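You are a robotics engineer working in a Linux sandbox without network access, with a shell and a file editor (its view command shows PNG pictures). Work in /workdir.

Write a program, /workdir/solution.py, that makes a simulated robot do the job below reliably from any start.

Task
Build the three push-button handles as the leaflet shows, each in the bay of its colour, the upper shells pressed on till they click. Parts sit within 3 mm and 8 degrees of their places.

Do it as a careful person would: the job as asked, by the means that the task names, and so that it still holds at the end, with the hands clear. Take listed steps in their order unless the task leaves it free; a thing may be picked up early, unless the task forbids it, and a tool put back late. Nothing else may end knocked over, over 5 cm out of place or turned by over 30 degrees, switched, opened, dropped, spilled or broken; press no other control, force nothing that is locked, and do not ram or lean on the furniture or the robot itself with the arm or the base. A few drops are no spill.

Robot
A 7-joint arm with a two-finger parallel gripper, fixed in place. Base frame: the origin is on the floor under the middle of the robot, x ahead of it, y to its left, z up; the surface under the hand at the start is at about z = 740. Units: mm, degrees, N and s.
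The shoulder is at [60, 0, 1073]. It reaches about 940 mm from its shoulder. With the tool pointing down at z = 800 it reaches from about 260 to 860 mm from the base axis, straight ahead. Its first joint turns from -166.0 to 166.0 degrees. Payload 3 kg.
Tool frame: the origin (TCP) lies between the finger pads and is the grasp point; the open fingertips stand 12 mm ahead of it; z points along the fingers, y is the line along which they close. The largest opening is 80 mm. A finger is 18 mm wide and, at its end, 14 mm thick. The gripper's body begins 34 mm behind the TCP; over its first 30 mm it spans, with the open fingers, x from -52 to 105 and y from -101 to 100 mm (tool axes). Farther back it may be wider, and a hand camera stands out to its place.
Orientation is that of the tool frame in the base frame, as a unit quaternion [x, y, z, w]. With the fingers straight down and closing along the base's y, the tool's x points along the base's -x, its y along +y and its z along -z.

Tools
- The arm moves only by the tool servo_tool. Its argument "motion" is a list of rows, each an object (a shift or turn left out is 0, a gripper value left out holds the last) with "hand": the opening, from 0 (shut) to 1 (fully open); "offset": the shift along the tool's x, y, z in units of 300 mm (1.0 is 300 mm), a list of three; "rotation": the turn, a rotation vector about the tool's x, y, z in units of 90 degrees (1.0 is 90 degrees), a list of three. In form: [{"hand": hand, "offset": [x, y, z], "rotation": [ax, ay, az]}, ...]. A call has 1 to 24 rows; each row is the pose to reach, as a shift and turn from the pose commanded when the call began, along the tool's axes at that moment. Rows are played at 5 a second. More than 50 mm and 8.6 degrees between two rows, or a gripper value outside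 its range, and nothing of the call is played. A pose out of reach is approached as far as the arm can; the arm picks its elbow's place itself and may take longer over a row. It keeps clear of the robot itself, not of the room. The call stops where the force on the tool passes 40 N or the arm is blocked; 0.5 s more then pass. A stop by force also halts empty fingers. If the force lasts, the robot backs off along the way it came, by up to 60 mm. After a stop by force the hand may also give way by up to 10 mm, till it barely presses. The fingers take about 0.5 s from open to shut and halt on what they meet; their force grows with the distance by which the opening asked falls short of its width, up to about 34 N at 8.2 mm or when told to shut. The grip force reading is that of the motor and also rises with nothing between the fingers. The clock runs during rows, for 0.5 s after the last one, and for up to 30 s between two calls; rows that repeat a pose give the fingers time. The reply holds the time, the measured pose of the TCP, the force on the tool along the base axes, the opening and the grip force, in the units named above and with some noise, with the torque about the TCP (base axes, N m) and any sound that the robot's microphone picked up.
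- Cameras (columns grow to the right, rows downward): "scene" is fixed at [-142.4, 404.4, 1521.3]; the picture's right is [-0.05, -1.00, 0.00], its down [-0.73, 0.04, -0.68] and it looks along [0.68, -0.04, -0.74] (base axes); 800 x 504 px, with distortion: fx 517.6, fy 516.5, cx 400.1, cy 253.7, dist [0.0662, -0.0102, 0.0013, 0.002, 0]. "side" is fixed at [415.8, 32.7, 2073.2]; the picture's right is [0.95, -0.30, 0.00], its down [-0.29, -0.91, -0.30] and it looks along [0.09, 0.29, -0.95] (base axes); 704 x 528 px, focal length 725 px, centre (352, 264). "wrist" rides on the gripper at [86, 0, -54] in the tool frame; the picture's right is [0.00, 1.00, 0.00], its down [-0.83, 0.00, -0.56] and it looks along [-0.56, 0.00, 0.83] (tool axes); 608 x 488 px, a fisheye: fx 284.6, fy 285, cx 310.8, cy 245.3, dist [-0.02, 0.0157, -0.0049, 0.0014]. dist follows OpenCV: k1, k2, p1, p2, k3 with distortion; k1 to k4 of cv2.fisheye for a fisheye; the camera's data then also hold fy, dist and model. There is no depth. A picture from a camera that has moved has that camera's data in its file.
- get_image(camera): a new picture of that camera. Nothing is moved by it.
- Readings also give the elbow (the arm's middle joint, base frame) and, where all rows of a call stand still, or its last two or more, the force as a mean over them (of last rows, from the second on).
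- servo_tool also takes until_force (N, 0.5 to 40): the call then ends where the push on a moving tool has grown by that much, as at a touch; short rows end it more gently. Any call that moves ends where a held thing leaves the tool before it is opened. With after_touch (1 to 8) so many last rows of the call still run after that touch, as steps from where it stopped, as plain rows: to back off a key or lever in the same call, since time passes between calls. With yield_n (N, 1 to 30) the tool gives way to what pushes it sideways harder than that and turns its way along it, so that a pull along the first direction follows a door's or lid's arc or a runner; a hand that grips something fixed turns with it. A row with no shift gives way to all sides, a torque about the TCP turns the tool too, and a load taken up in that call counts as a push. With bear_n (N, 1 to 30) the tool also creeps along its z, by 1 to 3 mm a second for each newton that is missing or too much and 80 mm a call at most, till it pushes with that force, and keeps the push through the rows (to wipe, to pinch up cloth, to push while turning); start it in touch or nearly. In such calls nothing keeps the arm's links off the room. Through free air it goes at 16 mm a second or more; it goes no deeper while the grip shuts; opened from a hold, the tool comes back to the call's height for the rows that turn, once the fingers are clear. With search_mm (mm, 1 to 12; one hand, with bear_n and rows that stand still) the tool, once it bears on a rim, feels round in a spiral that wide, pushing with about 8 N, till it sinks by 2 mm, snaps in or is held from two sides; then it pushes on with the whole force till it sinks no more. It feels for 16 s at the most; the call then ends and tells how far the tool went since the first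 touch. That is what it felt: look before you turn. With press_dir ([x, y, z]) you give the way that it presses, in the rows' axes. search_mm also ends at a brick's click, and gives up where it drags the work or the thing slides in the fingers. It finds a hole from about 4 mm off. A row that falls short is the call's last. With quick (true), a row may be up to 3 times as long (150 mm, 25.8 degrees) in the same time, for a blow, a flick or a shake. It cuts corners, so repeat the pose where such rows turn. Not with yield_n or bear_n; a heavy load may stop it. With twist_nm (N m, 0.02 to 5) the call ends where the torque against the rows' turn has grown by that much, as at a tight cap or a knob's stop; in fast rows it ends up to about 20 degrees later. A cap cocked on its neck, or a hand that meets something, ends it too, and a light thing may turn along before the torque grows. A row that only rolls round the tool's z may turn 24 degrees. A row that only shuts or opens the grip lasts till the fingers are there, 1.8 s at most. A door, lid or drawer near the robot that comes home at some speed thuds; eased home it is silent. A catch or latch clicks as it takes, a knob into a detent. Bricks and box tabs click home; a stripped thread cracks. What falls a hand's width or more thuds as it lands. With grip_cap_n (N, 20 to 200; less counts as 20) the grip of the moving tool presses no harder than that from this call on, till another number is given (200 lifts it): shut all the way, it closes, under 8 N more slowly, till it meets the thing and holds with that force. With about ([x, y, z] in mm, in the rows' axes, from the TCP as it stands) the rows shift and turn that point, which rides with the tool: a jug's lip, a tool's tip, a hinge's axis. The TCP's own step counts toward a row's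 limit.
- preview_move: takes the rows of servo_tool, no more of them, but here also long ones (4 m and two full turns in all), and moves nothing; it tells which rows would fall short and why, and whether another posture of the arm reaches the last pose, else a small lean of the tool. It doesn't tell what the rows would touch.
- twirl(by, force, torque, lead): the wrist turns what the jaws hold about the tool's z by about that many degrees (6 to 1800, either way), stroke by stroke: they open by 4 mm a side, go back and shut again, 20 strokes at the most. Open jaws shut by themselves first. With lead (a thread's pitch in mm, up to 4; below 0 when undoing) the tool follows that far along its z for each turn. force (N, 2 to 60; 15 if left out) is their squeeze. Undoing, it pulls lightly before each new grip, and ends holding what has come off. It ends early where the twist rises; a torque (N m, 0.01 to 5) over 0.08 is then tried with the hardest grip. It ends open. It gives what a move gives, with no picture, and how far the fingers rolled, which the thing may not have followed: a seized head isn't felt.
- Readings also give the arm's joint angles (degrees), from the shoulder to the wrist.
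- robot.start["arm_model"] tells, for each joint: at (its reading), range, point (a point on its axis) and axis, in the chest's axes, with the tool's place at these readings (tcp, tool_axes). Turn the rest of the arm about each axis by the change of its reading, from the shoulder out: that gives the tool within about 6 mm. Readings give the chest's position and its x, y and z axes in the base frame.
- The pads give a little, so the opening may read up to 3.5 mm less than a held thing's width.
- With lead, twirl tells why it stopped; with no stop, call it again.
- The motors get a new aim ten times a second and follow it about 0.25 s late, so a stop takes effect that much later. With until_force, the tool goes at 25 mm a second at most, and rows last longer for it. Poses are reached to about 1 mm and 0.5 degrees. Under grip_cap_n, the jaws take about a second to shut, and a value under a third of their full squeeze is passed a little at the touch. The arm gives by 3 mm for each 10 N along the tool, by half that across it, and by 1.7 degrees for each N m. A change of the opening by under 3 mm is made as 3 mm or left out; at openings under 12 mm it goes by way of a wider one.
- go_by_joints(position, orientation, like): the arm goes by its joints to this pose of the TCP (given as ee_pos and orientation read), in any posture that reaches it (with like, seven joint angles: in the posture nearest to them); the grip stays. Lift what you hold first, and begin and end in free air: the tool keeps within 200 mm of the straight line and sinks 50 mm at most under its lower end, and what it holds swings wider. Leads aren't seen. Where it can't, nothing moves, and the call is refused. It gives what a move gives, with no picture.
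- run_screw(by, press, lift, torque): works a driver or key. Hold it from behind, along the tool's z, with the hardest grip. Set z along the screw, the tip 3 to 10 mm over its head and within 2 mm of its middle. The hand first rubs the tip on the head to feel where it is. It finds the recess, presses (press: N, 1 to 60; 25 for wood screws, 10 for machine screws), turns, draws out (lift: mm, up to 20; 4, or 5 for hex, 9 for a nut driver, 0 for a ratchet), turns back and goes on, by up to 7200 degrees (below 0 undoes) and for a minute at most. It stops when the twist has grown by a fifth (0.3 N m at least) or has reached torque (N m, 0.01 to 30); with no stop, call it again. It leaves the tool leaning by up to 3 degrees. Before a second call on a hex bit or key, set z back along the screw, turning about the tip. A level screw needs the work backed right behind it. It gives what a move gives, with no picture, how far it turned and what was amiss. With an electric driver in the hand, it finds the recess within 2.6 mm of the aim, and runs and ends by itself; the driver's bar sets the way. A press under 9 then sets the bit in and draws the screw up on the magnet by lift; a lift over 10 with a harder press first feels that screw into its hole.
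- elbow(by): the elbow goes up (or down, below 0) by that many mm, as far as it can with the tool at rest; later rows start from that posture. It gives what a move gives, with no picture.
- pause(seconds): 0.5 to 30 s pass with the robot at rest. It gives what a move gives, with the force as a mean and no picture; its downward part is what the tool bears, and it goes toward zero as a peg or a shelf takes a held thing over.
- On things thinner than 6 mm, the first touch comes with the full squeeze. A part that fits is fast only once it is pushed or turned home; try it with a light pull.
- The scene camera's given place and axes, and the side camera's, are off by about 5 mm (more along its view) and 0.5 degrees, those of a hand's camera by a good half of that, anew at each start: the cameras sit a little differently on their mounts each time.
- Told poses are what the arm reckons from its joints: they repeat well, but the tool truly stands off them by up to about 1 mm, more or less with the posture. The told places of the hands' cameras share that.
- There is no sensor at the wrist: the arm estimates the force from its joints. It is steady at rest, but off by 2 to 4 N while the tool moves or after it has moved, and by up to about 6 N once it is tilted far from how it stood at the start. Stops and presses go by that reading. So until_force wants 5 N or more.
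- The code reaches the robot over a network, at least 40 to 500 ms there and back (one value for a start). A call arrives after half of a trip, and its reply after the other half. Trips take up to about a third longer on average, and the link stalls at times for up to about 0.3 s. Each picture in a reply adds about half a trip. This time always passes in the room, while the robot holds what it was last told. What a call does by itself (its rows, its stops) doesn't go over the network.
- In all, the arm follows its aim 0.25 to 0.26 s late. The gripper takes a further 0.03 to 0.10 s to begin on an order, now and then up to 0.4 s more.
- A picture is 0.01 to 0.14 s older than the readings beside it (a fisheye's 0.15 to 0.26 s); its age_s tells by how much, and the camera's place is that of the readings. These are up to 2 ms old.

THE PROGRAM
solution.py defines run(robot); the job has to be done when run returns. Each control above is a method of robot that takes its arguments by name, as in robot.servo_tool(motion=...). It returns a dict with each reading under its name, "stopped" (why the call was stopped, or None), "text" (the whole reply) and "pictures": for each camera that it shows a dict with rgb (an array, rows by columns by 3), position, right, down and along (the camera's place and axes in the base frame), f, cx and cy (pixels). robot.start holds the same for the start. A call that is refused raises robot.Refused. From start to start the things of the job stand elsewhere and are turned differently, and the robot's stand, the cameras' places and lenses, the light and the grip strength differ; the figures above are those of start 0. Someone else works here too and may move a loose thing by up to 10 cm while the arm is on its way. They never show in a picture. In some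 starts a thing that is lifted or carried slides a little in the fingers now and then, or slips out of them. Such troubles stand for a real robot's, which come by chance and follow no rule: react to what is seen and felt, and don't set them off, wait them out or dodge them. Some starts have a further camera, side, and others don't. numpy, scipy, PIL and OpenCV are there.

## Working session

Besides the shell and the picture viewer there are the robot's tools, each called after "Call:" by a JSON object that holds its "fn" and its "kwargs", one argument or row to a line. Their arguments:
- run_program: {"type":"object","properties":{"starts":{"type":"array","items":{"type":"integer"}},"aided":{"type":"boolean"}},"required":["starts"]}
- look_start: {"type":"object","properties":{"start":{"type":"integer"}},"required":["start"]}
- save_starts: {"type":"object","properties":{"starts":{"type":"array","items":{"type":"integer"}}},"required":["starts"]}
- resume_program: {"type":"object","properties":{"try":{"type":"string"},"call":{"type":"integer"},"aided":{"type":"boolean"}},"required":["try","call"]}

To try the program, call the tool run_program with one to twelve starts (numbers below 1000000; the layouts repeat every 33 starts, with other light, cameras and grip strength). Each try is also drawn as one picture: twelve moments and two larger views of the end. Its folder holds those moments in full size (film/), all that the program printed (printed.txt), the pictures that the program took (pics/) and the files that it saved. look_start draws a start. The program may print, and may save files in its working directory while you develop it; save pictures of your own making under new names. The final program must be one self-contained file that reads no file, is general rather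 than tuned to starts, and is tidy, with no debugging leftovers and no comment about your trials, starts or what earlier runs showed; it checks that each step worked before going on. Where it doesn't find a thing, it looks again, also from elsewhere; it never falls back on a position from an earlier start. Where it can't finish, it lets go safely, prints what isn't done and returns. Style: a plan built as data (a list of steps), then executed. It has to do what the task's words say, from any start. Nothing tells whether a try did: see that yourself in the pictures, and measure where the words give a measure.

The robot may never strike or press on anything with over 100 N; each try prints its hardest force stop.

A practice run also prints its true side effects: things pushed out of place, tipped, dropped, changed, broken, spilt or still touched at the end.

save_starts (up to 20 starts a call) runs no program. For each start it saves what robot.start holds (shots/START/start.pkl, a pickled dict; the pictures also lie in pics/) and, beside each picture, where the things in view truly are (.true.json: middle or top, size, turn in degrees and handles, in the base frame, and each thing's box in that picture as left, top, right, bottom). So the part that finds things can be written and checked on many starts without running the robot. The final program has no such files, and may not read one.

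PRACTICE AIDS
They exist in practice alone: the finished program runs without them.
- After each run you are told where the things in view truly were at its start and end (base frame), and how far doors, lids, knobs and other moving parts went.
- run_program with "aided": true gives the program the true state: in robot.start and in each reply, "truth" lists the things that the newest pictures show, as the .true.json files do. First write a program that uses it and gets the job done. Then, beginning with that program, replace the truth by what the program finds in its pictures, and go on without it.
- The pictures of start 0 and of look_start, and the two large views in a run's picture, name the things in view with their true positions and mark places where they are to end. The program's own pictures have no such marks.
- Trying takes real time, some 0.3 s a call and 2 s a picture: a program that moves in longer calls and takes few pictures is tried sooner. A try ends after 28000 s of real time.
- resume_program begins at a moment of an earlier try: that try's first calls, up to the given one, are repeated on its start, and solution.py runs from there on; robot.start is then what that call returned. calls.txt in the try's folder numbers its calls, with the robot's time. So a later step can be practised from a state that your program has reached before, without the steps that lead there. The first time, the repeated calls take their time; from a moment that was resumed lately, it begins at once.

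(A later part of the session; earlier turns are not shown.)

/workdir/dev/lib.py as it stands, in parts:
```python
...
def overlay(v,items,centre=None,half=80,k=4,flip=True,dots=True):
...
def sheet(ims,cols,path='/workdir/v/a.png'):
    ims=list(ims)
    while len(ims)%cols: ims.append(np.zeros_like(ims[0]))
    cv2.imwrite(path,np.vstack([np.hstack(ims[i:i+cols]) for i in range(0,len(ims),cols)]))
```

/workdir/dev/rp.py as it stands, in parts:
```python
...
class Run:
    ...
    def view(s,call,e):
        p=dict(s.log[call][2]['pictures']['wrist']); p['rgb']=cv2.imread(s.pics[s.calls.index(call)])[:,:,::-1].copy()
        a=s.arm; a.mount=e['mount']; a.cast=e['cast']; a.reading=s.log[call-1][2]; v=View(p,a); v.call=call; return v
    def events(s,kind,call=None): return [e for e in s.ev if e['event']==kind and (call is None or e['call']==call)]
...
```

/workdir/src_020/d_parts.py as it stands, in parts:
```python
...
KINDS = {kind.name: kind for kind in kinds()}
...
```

```bash
cd /workdir/dev; export OMP_NUM_THREADS=1 OPENBLAS_NUM_THREADS=1; cat > t65.py <<'E'
from rp import *
r=Run('022_start1014'); ims=[]
for c in (265,):
    e=r.events('measure',c)[-1]
    for k in e['views']: ims.append(overlay(r.view(k,e),[(KINDS['socket'].shape,e['found'][0])],half=90,k=2.2,dots=False))
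e=[g for g in r.events('measure') if g['part'][0]=='socket' and g['bay']=='yellow'][0]
for k in e['views']: ims.append(overlay(r.view(k,e),[(KINDS['socket'].shape,e['found'][0])],half=90,k=2.2,dots=False))
r=Run('022_start1011')
for c in (89,188,240,266,327):
    e=[g for g in r.events('identify',c) if g['colour']=='yellow' and g['found'][0]=='upper'][-1]
    for k in e['views'][:(4 if c in (266,240) else 1 if c!=327 else 2)]: ims.append(overlay(r.view(k,e),[(KINDS['upper'].shape,e['found'][1])],half=90,k=2.2,dots=False))
sheet(ims,4)
E
python3 t65.py
```

```text
(no output)
```

View /workdir/v/a.png

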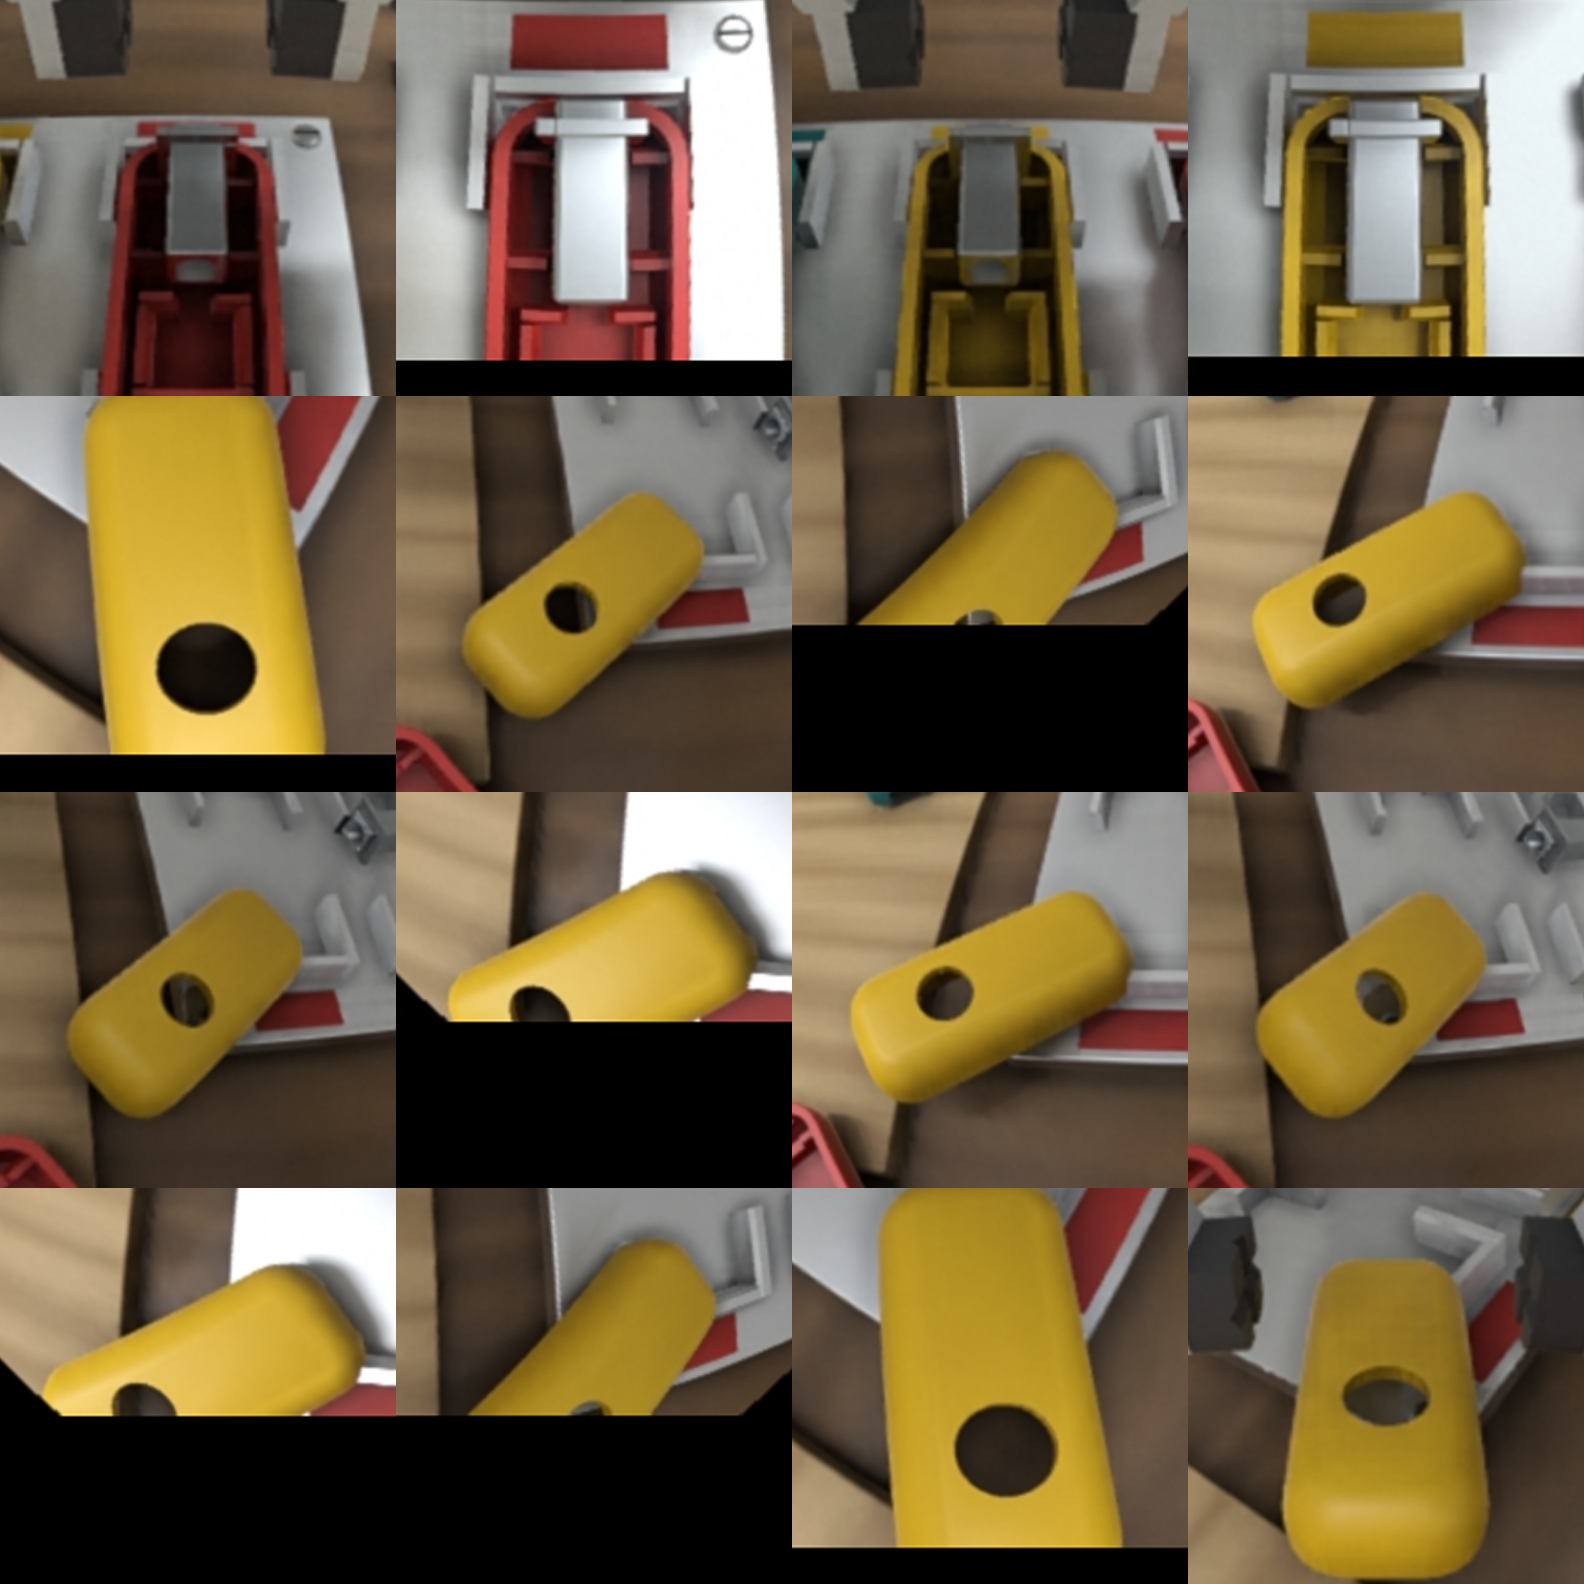

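```bash
cd /workdir; sed -n 88,96p runs/022_start1011/calls.txt | cut -c1-200; cat > solution.py <<'E'
import numpy as np
def run(robot):
    def go(rows,**k):
        r=robot.servo_tool(motion=rows,**k)
        print(r['ee_pos'],r['wrist_force'],r['moment'],r['finger_gap'],r['gripper_force'],r['stopped'])
        return r
    print(robot.start['ee_pos'],robot.start['finger_gap'])
    for i in range(20):
        r=go([{'offset':[0,0,-1/300]},{'offset':[0,0,-2/300]}])
        if r['finger_gap']<25: break
    robot.get_image(camera='wrist')
E
```

```text
88 162.5 s pause
89 162.9 s get_image
90 164.9 s servo_tool
91 166.4 s servo_tool
92 167.9 s servo_tool
93 170.2 s servo_tool
94 171.6 s servo_tool
95 173.0 s servo_tool
96 174.4 s servo_tool
```

Call:
{"fn": "resume_program", "kwargs": {
  "try": "022_start1011",
  "call": 93
}}

```text
start 1011: the program ran to its end; ended at 187 s after 14 calls; force stops 0; side effects: handle upper1 is still touched; picture: runs/023_start1011/film.png
truly, at the start (base frame, mm): red lower shell middle [514.0, 63.0, 752.0], turned 129.0 degrees; metal shaft socket middle [654.0, -74.0, 756.0], turned -170.0 degrees; white catch middle [427.0, -240.0, 749.0], turned 136.0 degrees; black push button middle [745.0, -96.0, 750.0], turned 171.0 degrees; yellow lower shell middle [596.0, 195.0, 756.0], turned -90.0 degrees; metal shaft socket middle [544.0, -421.0, 748.0], turned -49.0 degrees; white catch middle [569.0, -369.0, 758.0], turned 51.0 degrees; black push button middle [610.0, -182.0, 750.0], turned -32.0 degrees; teal lower shell middle [698.0, 238.0, 752.0], turned -97.0 degrees; metal shaft socket middle [525.0, -75.0, 748.0], turned 111.0 degrees; white catch middle [768.0, -41.0, 749.0], turned -40.0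 degrees; black push button middle [797.0, -171.0, 750.0], turned -101.0 degrees; red upper shell middle [777.0, 19.0, 749.0], turned 111.0 degrees; yellow upper shell middle [593.0, 29.0, 757.0], turned 31.0 degrees; teal upper shell middle [712.0, 104.0, 758.0], turned -65.0 degrees; shell board middle [650.0, 140.0, 744.0], turned -90.0 degrees
truly, at the end (base frame, mm): red lower shell middle [514.0, 63.0, 752.0], turned 129.0 degrees; metal shaft socket middle [654.0, -74.0, 756.0], turned -170.0 degrees; white catch middle [427.0, -240.0, 749.0], turned 136.0 degrees; black push button middle [745.0, -96.0, 750.0], turned 171.0 degrees; yellow lower shell middle [596.0, 195.0, 756.0], turned -90.0 degrees; metal shaft socket middle [544.0, -421.0, 748.0], turned -49.0 degrees; white catch middle [569.0, -369.0, 758.0], turned 51.0 degrees; black push button middle [610.0, -182.0, 750.0], turned -32.0 degrees; teal lower shell middle [698.0, 238.0, 752.0], turned -97.0 degrees; metal shaft socket middle [525.0, -75.0, 748.0], turned 111.0 degrees; white catch middle [768.0, -41.0, 749.0], turned -40.0 degrees; black push button middle [797.0, -171.0, 750.0], turned -101.0 degrees; red upper shell middle [777.0, 19.0, 749.0], turned 111.0 degrees; yellow upper shell middle [578.0, 19.0, 766.0], turned 55.0 degrees; teal upper shell middle [712.0, 104.0, 758.0], turned -65.0 degrees; shell board middle [650.0, 140.0, 744.0], turned -90.0 degrees
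[589.0, 25.2, 763.6] 33.1
[588.9, 25.1, 763.8] [0.9, -1.1, -1.4] [-0.02, 0.34, -0.2] 33.1 29.1 None
[588.9, 25.1, 765.0] [-2.3, 0.3, 1.4] [0.1, 0.63, -0.57] 33.1 29.7 None
[588.7, 25.3, 767.3] [1.4, -1.1, -4.8] [0.05, 0.18, -0.29] 33.1 29.0 None
[589.0, 25.6, 769.2] [-5.1, 1.3, 0.2] [-0.16, 0.32, -0.51] 33.1 29.2 None
[589.0, 25.4, 771.3] [-0.9, -0.6, -6.0] [0.09, 0.02, -0.41] 33.1 28.3 None
[588.8, 25.5, 774.2] [-2.3, -0.4, -2.6] [-0.02, 0.01, -0.39] 32.9 28.2 None
[589.1, 25.2, 776.7] [-0.6, -1.0, -0.4] [0.01, 0.05, -0.32] 32.8 27.9 None
[589.0, 24.7, 779.5] [-3.7, -0.8, 4.7] [-0.01, 0.2, -0.47] 32.8 27.9 None
[588.8, 24.4, 781.1] [-1.4, -1.0, 0.8] [-0.09, 0.04, -0.24] 32.5 26.5 None
[588.5, 23.8, 783.1] [-3.3, -3.8, 1.8] [0.03, -0.05, -0.09] 32.5 27.0 None
[588.3, 23.7, 784.5] [-1.6, -4.2, -0.3] [-0.06, 0.15, -0.01] 32.4 26.6 None
[587.8, 23.1, 786.1] [-2.5, -5.5, 0.0] [0.09, 0.23, 0.02] 32.1 25.4 None
[587.6, 24.6, 790.2] [-2.3, 0.6, 1.9] [0.01, -0.02, 0.03] 0.0 23.5 stopped in row 2: the held thing left the tool; the commanded pose is now the measured one
```

```bash
cd /workdir && cat dev/build.sh && dev/build.sh && wc -l solution.py && head -60 solution.py && ls src && wc -l src/*
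```

```text
#!/bin/bash
# usage: build.sh [extra files appended]
cd /workdir; python3 - "$@" <<'P'
import sys,glob,ast
text='\n\n\n'.join(open(f).read().strip('\n') for f in sorted(glob.glob('src/*.py'))+sys.argv[1:])+'\n'
ast.parse(text); open('solution.py','w').write(text); print(text.count('\n'),'lines')
P
2376 lines
2376 solution.py
"""Builds the three push-button handles in their jig.

The hand's camera is calibrated on the jig. The parts are found by fitting their shapes to the edges and colours in its
pictures. Each one is taken, turned upright if need be, lowered into its seat by feel and looked at there, and the upper
shells are pressed on till they click. The plan is at the end of the file. Lengths are in mm, angles in degrees.
"""
import copy
import itertools
import math

import cv2
import numpy as np
from scipy.spatial import ConvexHull
from scipy.spatial.transform import Rotation

# ---------------------------------------------------------------- poses (4 x 4, mm)

X, Y, Z = np.eye(3)


def pose(place=(0, 0, 0), axes=None):
    T = np.eye(4)
    T[:3, 3] = place
    if axes is not None:
        T[:3, :3] = axes
    return T


def shift(x, y, z):
    return pose((x, y, z))


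def turn(axis, degrees):
    return pose(axes=cv2.Rodrigues(np.asarray(axis, float) * math.radians(degrees))[0])


def twist(v):
    """The pose for a shift v[:3] and a rotation vector v[3:] in radians."""
    return pose(v[:3], cv2.Rodrigues(np.array(v[3:6], float))[0])


def inv(T):
    return pose(-T[:3, :3].T @ T[:3, 3], T[:3, :3].T)


def apply(T, points):
    return np.asarray(points, float) @ T[:3, :3].T + T[:3, 3]


def spread(poses, points):
    """The points as each of many poses carries them."""
    return points @ poses[:, :3, :3].transpose(0, 2, 1) + poses[:, None, :3, 3]


def grid(xs, ys, z=0.0):
    x, y = np.meshgrid(xs, ys, indexing="ij")
    return np.stack([x, y, np.full(x.shape, float(z))], -1)


def ramp(x, zero, one):
a_base.py
b_view.py
c_shape.py
d_models.py
d_parts.py
e_fit.py
f_colour.py
g_kin.py
h_bench.py
i_arm.py
j_find.py
k_grip.py
l_scout.py
m_job.py
   109 src/a_base.py
   105 src/b_view.py
   118 src/c_shape.py
   108 src/d_models.py
    60 src/d_parts.py
    96 src/e_fit.py
    49 src/f_colour.py
    63 src/g_kin.py
    80 src/h_bench.py
   147 src/i_arm.py
   431 src/j_find.py
   285 src/k_grip.py
   320 src/l_scout.py
   391 src/m_job.py
  2362 total
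```

```bash
cd /workdir && cat src/m_job.py
```

```text
# ---------------------------------------------------------------- handling the parts

LIFT = 36.0


class Builder:
    """Takes the parts and puts them into their bays."""

    def __init__(self, robot):
        self.arm = Arm(robot)
        self.mishaps = (Stuck, robot.Refused, ValueError)  # the last: a fit that breaks down on a poor picture
        self.scout = Scout(self.arm)
        self.part = self.hold = self.width = None
        self.done = set()

    def over(self, grasp):
        """The pose in free air from which the hand sets out for a grasp."""
        relief, points = self.scout.relief(), finger_points(grasp.opening)
        for height in (26, 34, 44, 56):
            tool = backed_out(grasp.tool, height)
            if relief.clears(tool[None], points, 6, 8)[0]:
                break
        return tool

    def aim(self, part, seat):
        """Look at a part from close by until a grasp is settled on, and end above it; None if there is no grasp."""
        arm, scout = self.arm, self.scout
        grasp = choose_grasp(arm, scout.relief(part), part, seat)
        eyes, near = ([apply(self.over(grasp), CAMERA)], grasp.tool) if grasp else ([], None)
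        views = [scout.look_at(part.middle, eyes, near)]
        for _ in range(3):
            if grasp:
                arm.set_gap(grasp.opening)
            view = scout.look(scout.relief(), [self.over(grasp)]) if grasp else None
            views.append(view or scout.look_at(part.middle, [view.eye for view in views]))
            scout.confirm(part, views[-3:])
            grasp = choose_grasp(arm, scout.relief(part), part, seat)
            if grasp is None or (view and np.all(np.less(apart(self.over(grasp), arm.at), (20, 22)))):
                return grasp
        arm.set_gap(grasp.opening)
        arm.travel(scout.relief(), self.over(grasp))
        return grasp

    def take(self, part, grasp):
        """Close the fingers on a part and lift it."""
        arm, start = self.arm, self.over(grasp)
        part.tried.append(grasp.tool)
        arm.line(start, gap=grasp.opening)
        if arm.line(backed_out(grasp.tool, 12), 6, until_force=8):
            arm.line(grasp.tool, 3, until_force=8)
        if apart(arm.at, grasp.tool)[0] > 2.5:
            arm.line(start, 12)
            raise Stuck("the fingers met something beside the part")
        arm.set_gap(grasp.width + 3, grasp.width - 2, 0, 0)
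        least = grasp.width if grasp.firm else PINCHES[part.kind.name].widths.min()
        if not least - 5 < arm.gap < (grasp.width + 1.5 if grasp.firm else grasp.opening):
            arm.set_gap(grasp.opening, grasp.opening)
            arm.line(start, 12)
            raise Stuck("the fingers did not close on the part as planned")
        off = apply(inv(grasp.tool), arm.at[:3, 3])
        self.part, self.hold, self.width = part, grasp.hold @ shift(off[0], 0, off[2]), min(arm.gap, grasp.width)
        if not grasp.firm and arm.gap > grasp.width + 4:
            askew = ramp(arm.gap, grasp.width, max(grasp.opening - 6, grasp.width + 4))
            change = inv(self.hold) @ inv(part.pose) @ arm.at
            self.hold = self.hold @ twist(askew * np.r_[change[:3, 3], rotvec(change)])
        self.scout.parts.remove(part)
        arm.rise(LIFT)
        self.check_grip()

    @property
    def holding(self):
        return self.part is not None and self.arm.gap > self.width - 5.5

    def check_grip(self):
        """If the part has left the fingers, look for it and raise Stuck."""
        if self.part and not self.holding:
            part, point = self.let_go(), np.r_[self.arm.at[:2, 3], TABLE_LEVEL + 10]
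            self.arm.rise(30)
            self.arm.set_gap(40)
            self.scout.lose(part, point)
            raise Stuck("the part slipped out of the fingers")

    def let_go(self):
        """Note that the fingers no longer hold their part."""
        part, self.part = self.part, None
        part.pose = self.arm.at @ inv(self.hold)
        self.scout.parts.append(part)
        return part

    def carry(self, goal):
        load = apply(inv(self.hold), self.part.kind.skin[::3])
        try:
            self.arm.travel(self.scout.relief(), goal, np.vstack([load, load - 6 * goal[2, :3]]))
        finally:
            self.check_grip()

    def see_hold(self, view):
        """Correct from a picture how the part sits between the pads, where it may have slid; tells if it could."""
        shape, views, down = self.part.kind.shape, [view.within(view.tool)], -view.tool[2, :3]
        fits = []
        for slide in (0, 2.5, 5, 7.5, 10):
            T = adjust(views, shape, pose(slide * down) @ inv(self.hold), (5, 4, 3, 2, 2),
                       (0.7, 0.7, 1.0 if slide else 0.6), (0.5, 1.5, 0.5), slack=0.01)[0]
            fits.append((agreement(views, shape, T) - 0.06 * (slide > 0), T))
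        seen, T = max(fits, key=lambda fit: fit[0])
        if seen > 0.35:
            self.hold = inv(T)
        return seen > 0.35

    def release(self, opening):
        opening = max(opening, self.arm.gap + 6)
        self.arm.set_gap(self.arm.gap + 3, opening, opening)
        part = self.let_go()
        self.arm.rise(LIFT)
        return part

    def lay_down(self):
        """Lay the held part on a free place in easy reach, as nearly upright as the hand can turn it."""
        arm, scout, kind = self.arm, self.scout, self.part.kind
        relief, tool = scout.relief(), layings(kind, self.hold[None])[0][0]
        tool = pose(-apply(tool @ inv(self.hold), kind.shape.middle) * (1, 1, 0)) @ tool
        spots = grid(np.arange(-320, 131, 15), np.arange(-285, 286, 15), -PLATE).reshape(-1, 3)
        free = np.minimum(relief.free_radius(spots) - kind.shape.radius, 55)
        spots = apply(scout.jig, spots)
        reach = np.linalg.norm((spots - arm.kinematics.shoulder)[:, :2], axis=1)
        merit = free / 10 - np.linalg.norm(spots - arm.at[:3, 3], axis=1) / 150
        merit -= np.maximum(np.abs(reach - 530) - 70, 0) / 25
        best = np.argsort(-merit)[:40:2]
        tools = np.array([pose(spots[k]) @ turn(Z, yaw) @ tool for k in best for yaw in range(0, 360, 30)])
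        opening = min(max(breadth(kind, self.hold[None])[0], arm.gap) + 12, 80)
        score = room(arm, relief, shift(0, 0, 1) @ tools, arm.gap, opening) + np.repeat(merit[best], 12)
        score += 0.1 * likeness(tools, arm.at)
        for goal in tools[[k for k in np.argsort(-score)[:60:5] if np.isfinite(score[k])]]:
            try:
                self.carry(shift(0, 0, LIFT) @ goal)
                break
            except NoWay:
                pass
        else:
            raise Stuck("no free place to lay a part down")
        if arm.line(shift(0, 0, 12) @ goal, 6, until_force=8):
            arm.line(shift(0, 0, -1) @ goal, 2, until_force=6)
        self.check_grip()
        part = self.release(opening)
        levelled = nearest_rest(kind, part.pose)[2]
        part.pose = shift(0, 0, spots[0, 2] - apply(levelled, kind.shape.corners)[:, 2].min()) @ levelled

    def sink(self, goal, stages):
        """Lower the hand to a goal, feeling for the way where the part meets a rim; tells whether it got there.

        stages: shifts from the goal, each with the height down to which it is kept.
        """
        arm, near = self.arm, 2.3 if self.part.kind.name in ("socket", "upper") else 4.0

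        def height():
            return arm.at[2, 3] - goal[2, 3]

        for aside, level in stages:
            for attempt in range(4):
                if height() < max(level + 1, near) or not self.holding:
                    break
                if attempt == 3:
                    return False
                aim = pose(aside) @ goal
                arm.line(shift(0, 0, height() + 0.3) @ aim, 2, until_force=6)
                arm.line(shift(0, 0, level) @ aim, 2, until_force=6)
                if height() >= max(level + 1, near) and self.holding:
                    arm.feel_round(3 if attempt < 2 else 4.5)
        return True

    def insert(self, bay):
        """Bring the held part over its bay, lower it into its seat, let go and check that it sits."""
        arm, scout, kind = self.arm, self.scout, self.part.kind
        relief = scout.relief()
        seat = seatings(arm, relief, kind, scout.seat(kind, bay), self.hold[None], np.array([self.width]))[0][0]
        depth = -relief.above(apply(seat, kind.skin), 2).min()
        stages = scout.lead_in(kind, bay) + [(np.zeros(3), -1.5)]
        arrived = False
        for _ in range(2):
            self.carry(shift(0, 0, depth + 14) @ seat @ self.hold)
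            view = arm.picture()
            self.check_grip()
            if not self.see_hold(view):
                break
            goal = scout.register(view, [(kind.shape, view.tool @ inv(self.hold))]) @ seat @ self.hold
            arm.line(pose(stages[0][0] + (depth + 3) * Z) @ goal, 6, until_force=8)
            arrived = self.sink(goal, stages)
            if arrived:
                break
            arm.rise(depth + 10 - (arm.at - goal)[2, 3])
        if not arrived:
            self.lay_down()
            scout.inspect(bay)
            raise Stuck("the part would not go in")
        part = self.release(breadth(kind, self.hold[None])[0] + 5)
        part.bay, part.pose = bay, seat
        scout.inspect(bay, [arm.picture()])

    def move_off(self, part):
        """Take a part and lay it on a free place."""
        grasp = self.aim(part, None)
        if grasp is None:
            return self.make_room(part)
        self.take(part, grasp)
        self.lay_down()

    def slide(self, part, tool, move, behind):
        """Push a part along with the shut fingers, or bear on it and draw it along."""
        arm = self.arm
        part.tried.append(tool)
        arm.set_gap(0, 0)
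        arm.travel(self.scout.relief(), shift(0, 0, 26) @ tool)
        if arm.line(shift(0, 0, 12 if behind else 6) @ tool, 6, until_force=7):
            arm.line(shift(0, 0, 0 if behind else -8) @ tool, 2, until_force=6)
        start = arm.at
        if not behind:
            arm.bear(move, 7)
        elif apart(start, tool)[0] < 2:
            arm.line(pose(move + 4 * unit(move)) @ tool, 3, until_force=8)
            arm.line(pose(-3 * unit(move)) @ arm.aim)
        part.pose = pose((arm.at - start)[:3, 3] * (0.85, 0.85, 0)) @ part.pose
        arm.rise(LIFT)
        self.scout.confirm(part, self.scout.look_round(part.middle), 22)

    def make_room(self, part):
        """Move off a loose part that keeps the fingers from this one, or else slide this one into the open."""
        arm, scout = self.arm, self.scout
        others = [other for other in scout.parts if other is not part and not other.bay and np.linalg.norm(
            other.middle - part.middle) < other.kind.shape.radius + part.kind.shape.radius + 45]
        others.sort(key=lambda other: np.linalg.norm(other.middle - part.middle))
        if others and choose_grasp(arm, scout.relief(part, *others), part, None):
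            others.sort(key=lambda other: choose_grasp(arm, scout.relief(part, other), part, None) is None)
            for other in others:
                grasp = choose_grasp(arm, scout.relief(other), other, None) and self.aim(other, None)
                if grasp:
                    self.take(other, grasp)
                    return self.lay_down()
        way = choose_slide(arm, scout.relief(part), part)
        if way is None:
            raise Stuck("there is no way to take the part")
        self.slide(part, *way)

    def in_the_way(self, bays, but=None):
        """The topmost loose part that lies in these bays or in the fingers' room beside them; None if none does."""
        back = inv(self.scout.jig)
        parts = [part for part in self.scout.parts if not part.bay and part is not but and any(
            (np.abs(apply(back @ part.pose, part.kind.skin)[:, :2] - (0, BAY_Y[bay])) < (48, 44)).all(1).any()
            for bay in bays)]
        return max(parts, key=lambda part: part.middle[2], default=None)

    def has_clicked(self, bay):
        return any(abs(apply(inv(self.scout.jig), place)[1] - BAY_Y[bay]) < 25 for place in self.arm.clicks)

    def recover(self):
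        """Get the hand into free air and empty."""
        for _ in range(3):
            try:
                if self.arm.at[2, 3] < TABLE_LEVEL + 90:
                    self.arm.rise(30)
                self.check_grip()
                if self.part:
                    self.lay_down()
                return
            except self.mishaps as why:
                print(f"while getting the hand free: {why}")
        if self.part:
            self.arm.line(shift(0, 0, TABLE_LEVEL - self.arm.at[2, 3]) @ self.arm.aim, 5, until_force=6)
            self.release(self.arm.gap + 12)

    # ------------------------------------------------------------ the steps of the plan

    def find_jig(self):
        self.scout.find_jig()

    def find_parts(self):
        self.scout.survey()

    def feel_height(self):
        self.scout.feel_height()

    def clear_jig(self):
        for _ in range(12):
            if not self.in_the_way(COLOURS):
                return
            self.move_off(self.in_the_way(COLOURS))
        raise Stuck("parts still lie on the jig")

    def fit(self, name, bay):
        """Put a part of this kind into a bay, after any part before it that is not in its seat."""
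        scout, kind = self.scout, KINDS[name]
        for earlier in list(KINDS)[:list(KINDS).index(name)][-1:]:
            self.fit(earlier, bay)
        for _ in range(8):
            if scout.seated(kind, bay):
                return
            loose = [part for part in scout.parts if part.kind is kind and not part.bay and part.colour in (None, bay)]
            if not loose:
                scout.survey()
                raise Stuck("the part is not to be seen")
            part = min(loose, key=lambda part: np.linalg.norm(part.middle - self.arm.at[:3, 3]))
            if self.in_the_way([bay], part):
                self.move_off(self.in_the_way([bay], part))
                continue
            grasp = self.aim(part, scout.seat(kind, bay))
            if grasp is None:
                self.make_room(part)
                continue
            self.take(part, grasp)
            if grasp.direct:
                self.insert(bay)
            else:
                self.lay_down()
        if not scout.seated(kind, bay):
            raise Stuck("the part could not be brought to lie so that it can be put in")

    def check(self, bay):
        """See that all that goes inside a handle sits right before it is shut."""
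        self.fit("button", bay)
        self.scout.inspect(bay)

    def press(self, bay):
        """Put a handle's upper shell on and press it with the shut fingers, beside the button, till it clicks."""
        arm, scout, kind = self.arm, self.scout, KINDS["upper"]
        self.fit("upper", bay)
        for x, force in ((-7, 27), (-7, 34), (-22, 32)):
            relief, top = scout.relief(), scout.seat(kind, bay) @ shift(x, 0, 15 + TIP)
            tools = np.array([top @ turn(Z, yaw) @ DOWN for yaw in (0, 180)])
            tool = tools[np.where(arm.reaches(relief, tools), likeness(tools, arm.at), -9).argmax()]
            arm.travel(relief, shift(0, 0, 18) @ tool)
            arm.set_gap(0, 0)
            arm.line(shift(0, 0, 8) @ tool, 4, until_force=7)
            low = not arm.reading["stopped"] and arm.line(shift(0, 0, 4) @ tool, 2, until_force=7)
            if low:
                arm.line(shift(0, 0, -20) @ tool, 1.1, until_force=force)
            arm.line(shift(0, 0, 30) @ tool, 12)
            if self.has_clicked(bay):
                return
        upper = scout.seated(kind, bay)
        upper.bay = None
        self.move_off(upper)
        scout.inspect(bay)
        raise Stuck("the shell would not click home")

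    def look_over(self):
        """See that each handle that has clicked is whole and in its bay."""
        for bay in filter(self.has_clicked, COLOURS):
            upper = self.scout.seated(KINDS["upper"], bay)
            if upper and self.scout.proves_seated(upper, self.scout.look_round(upper.middle)):
                self.done.add(bay)
            else:
                print(f"the {bay} handle has clicked but does not look right")

    def park(self):
        self.arm.rise(90)
        self.arm.set_gap(80)


# ---------------------------------------------------------------- the plan

TRIES, PATIENCE = 10, 45  # tries for one step; setbacks in all, after which each step gets one try
PLAN = [("find the jig", Builder.find_jig, ()),
        ("find the parts", Builder.find_parts, ()),
        ("feel the height of the jig", Builder.feel_height, ()),
        ("clear the jig", Builder.clear_jig, ())]
PLAN += [(f"fit the {name} in the {bay} bay", Builder.fit, (name, bay))
         for name in ("lower", "socket", "catch", "button") for bay in COLOURS]
PLAN += [(f"check the {bay} bay", Builder.check, (bay,)) for bay in COLOURS]
PLAN += [(f"put on and press the {bay} upper shell", Builder.press, (bay,)) for bay in COLOURS]
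PLAN += [("look the handles over", Builder.look_over, ()),
         ("take the hand away", Builder.park, ())]


def run(robot):
    builder, setbacks = Builder(robot), 0
    for name, action, arguments in PLAN:
        for attempt in range(TRIES if setbacks < PATIENCE else 1):
            try:
                if attempt % 3 == 2 and builder.scout.parts:
                    builder.find_parts()
                action(builder, *arguments)
                break
            except builder.mishaps as why:
                print(f"{name}: {why}")
                setbacks += 1
                builder.recover()
        else:
            print(f"gave up: {name}")
            if builder.arm.mount is None:
                break
    for bay in COLOURS:
        print(f"the {bay} handle is {'done' if bay in builder.done else 'NOT done'}")
```

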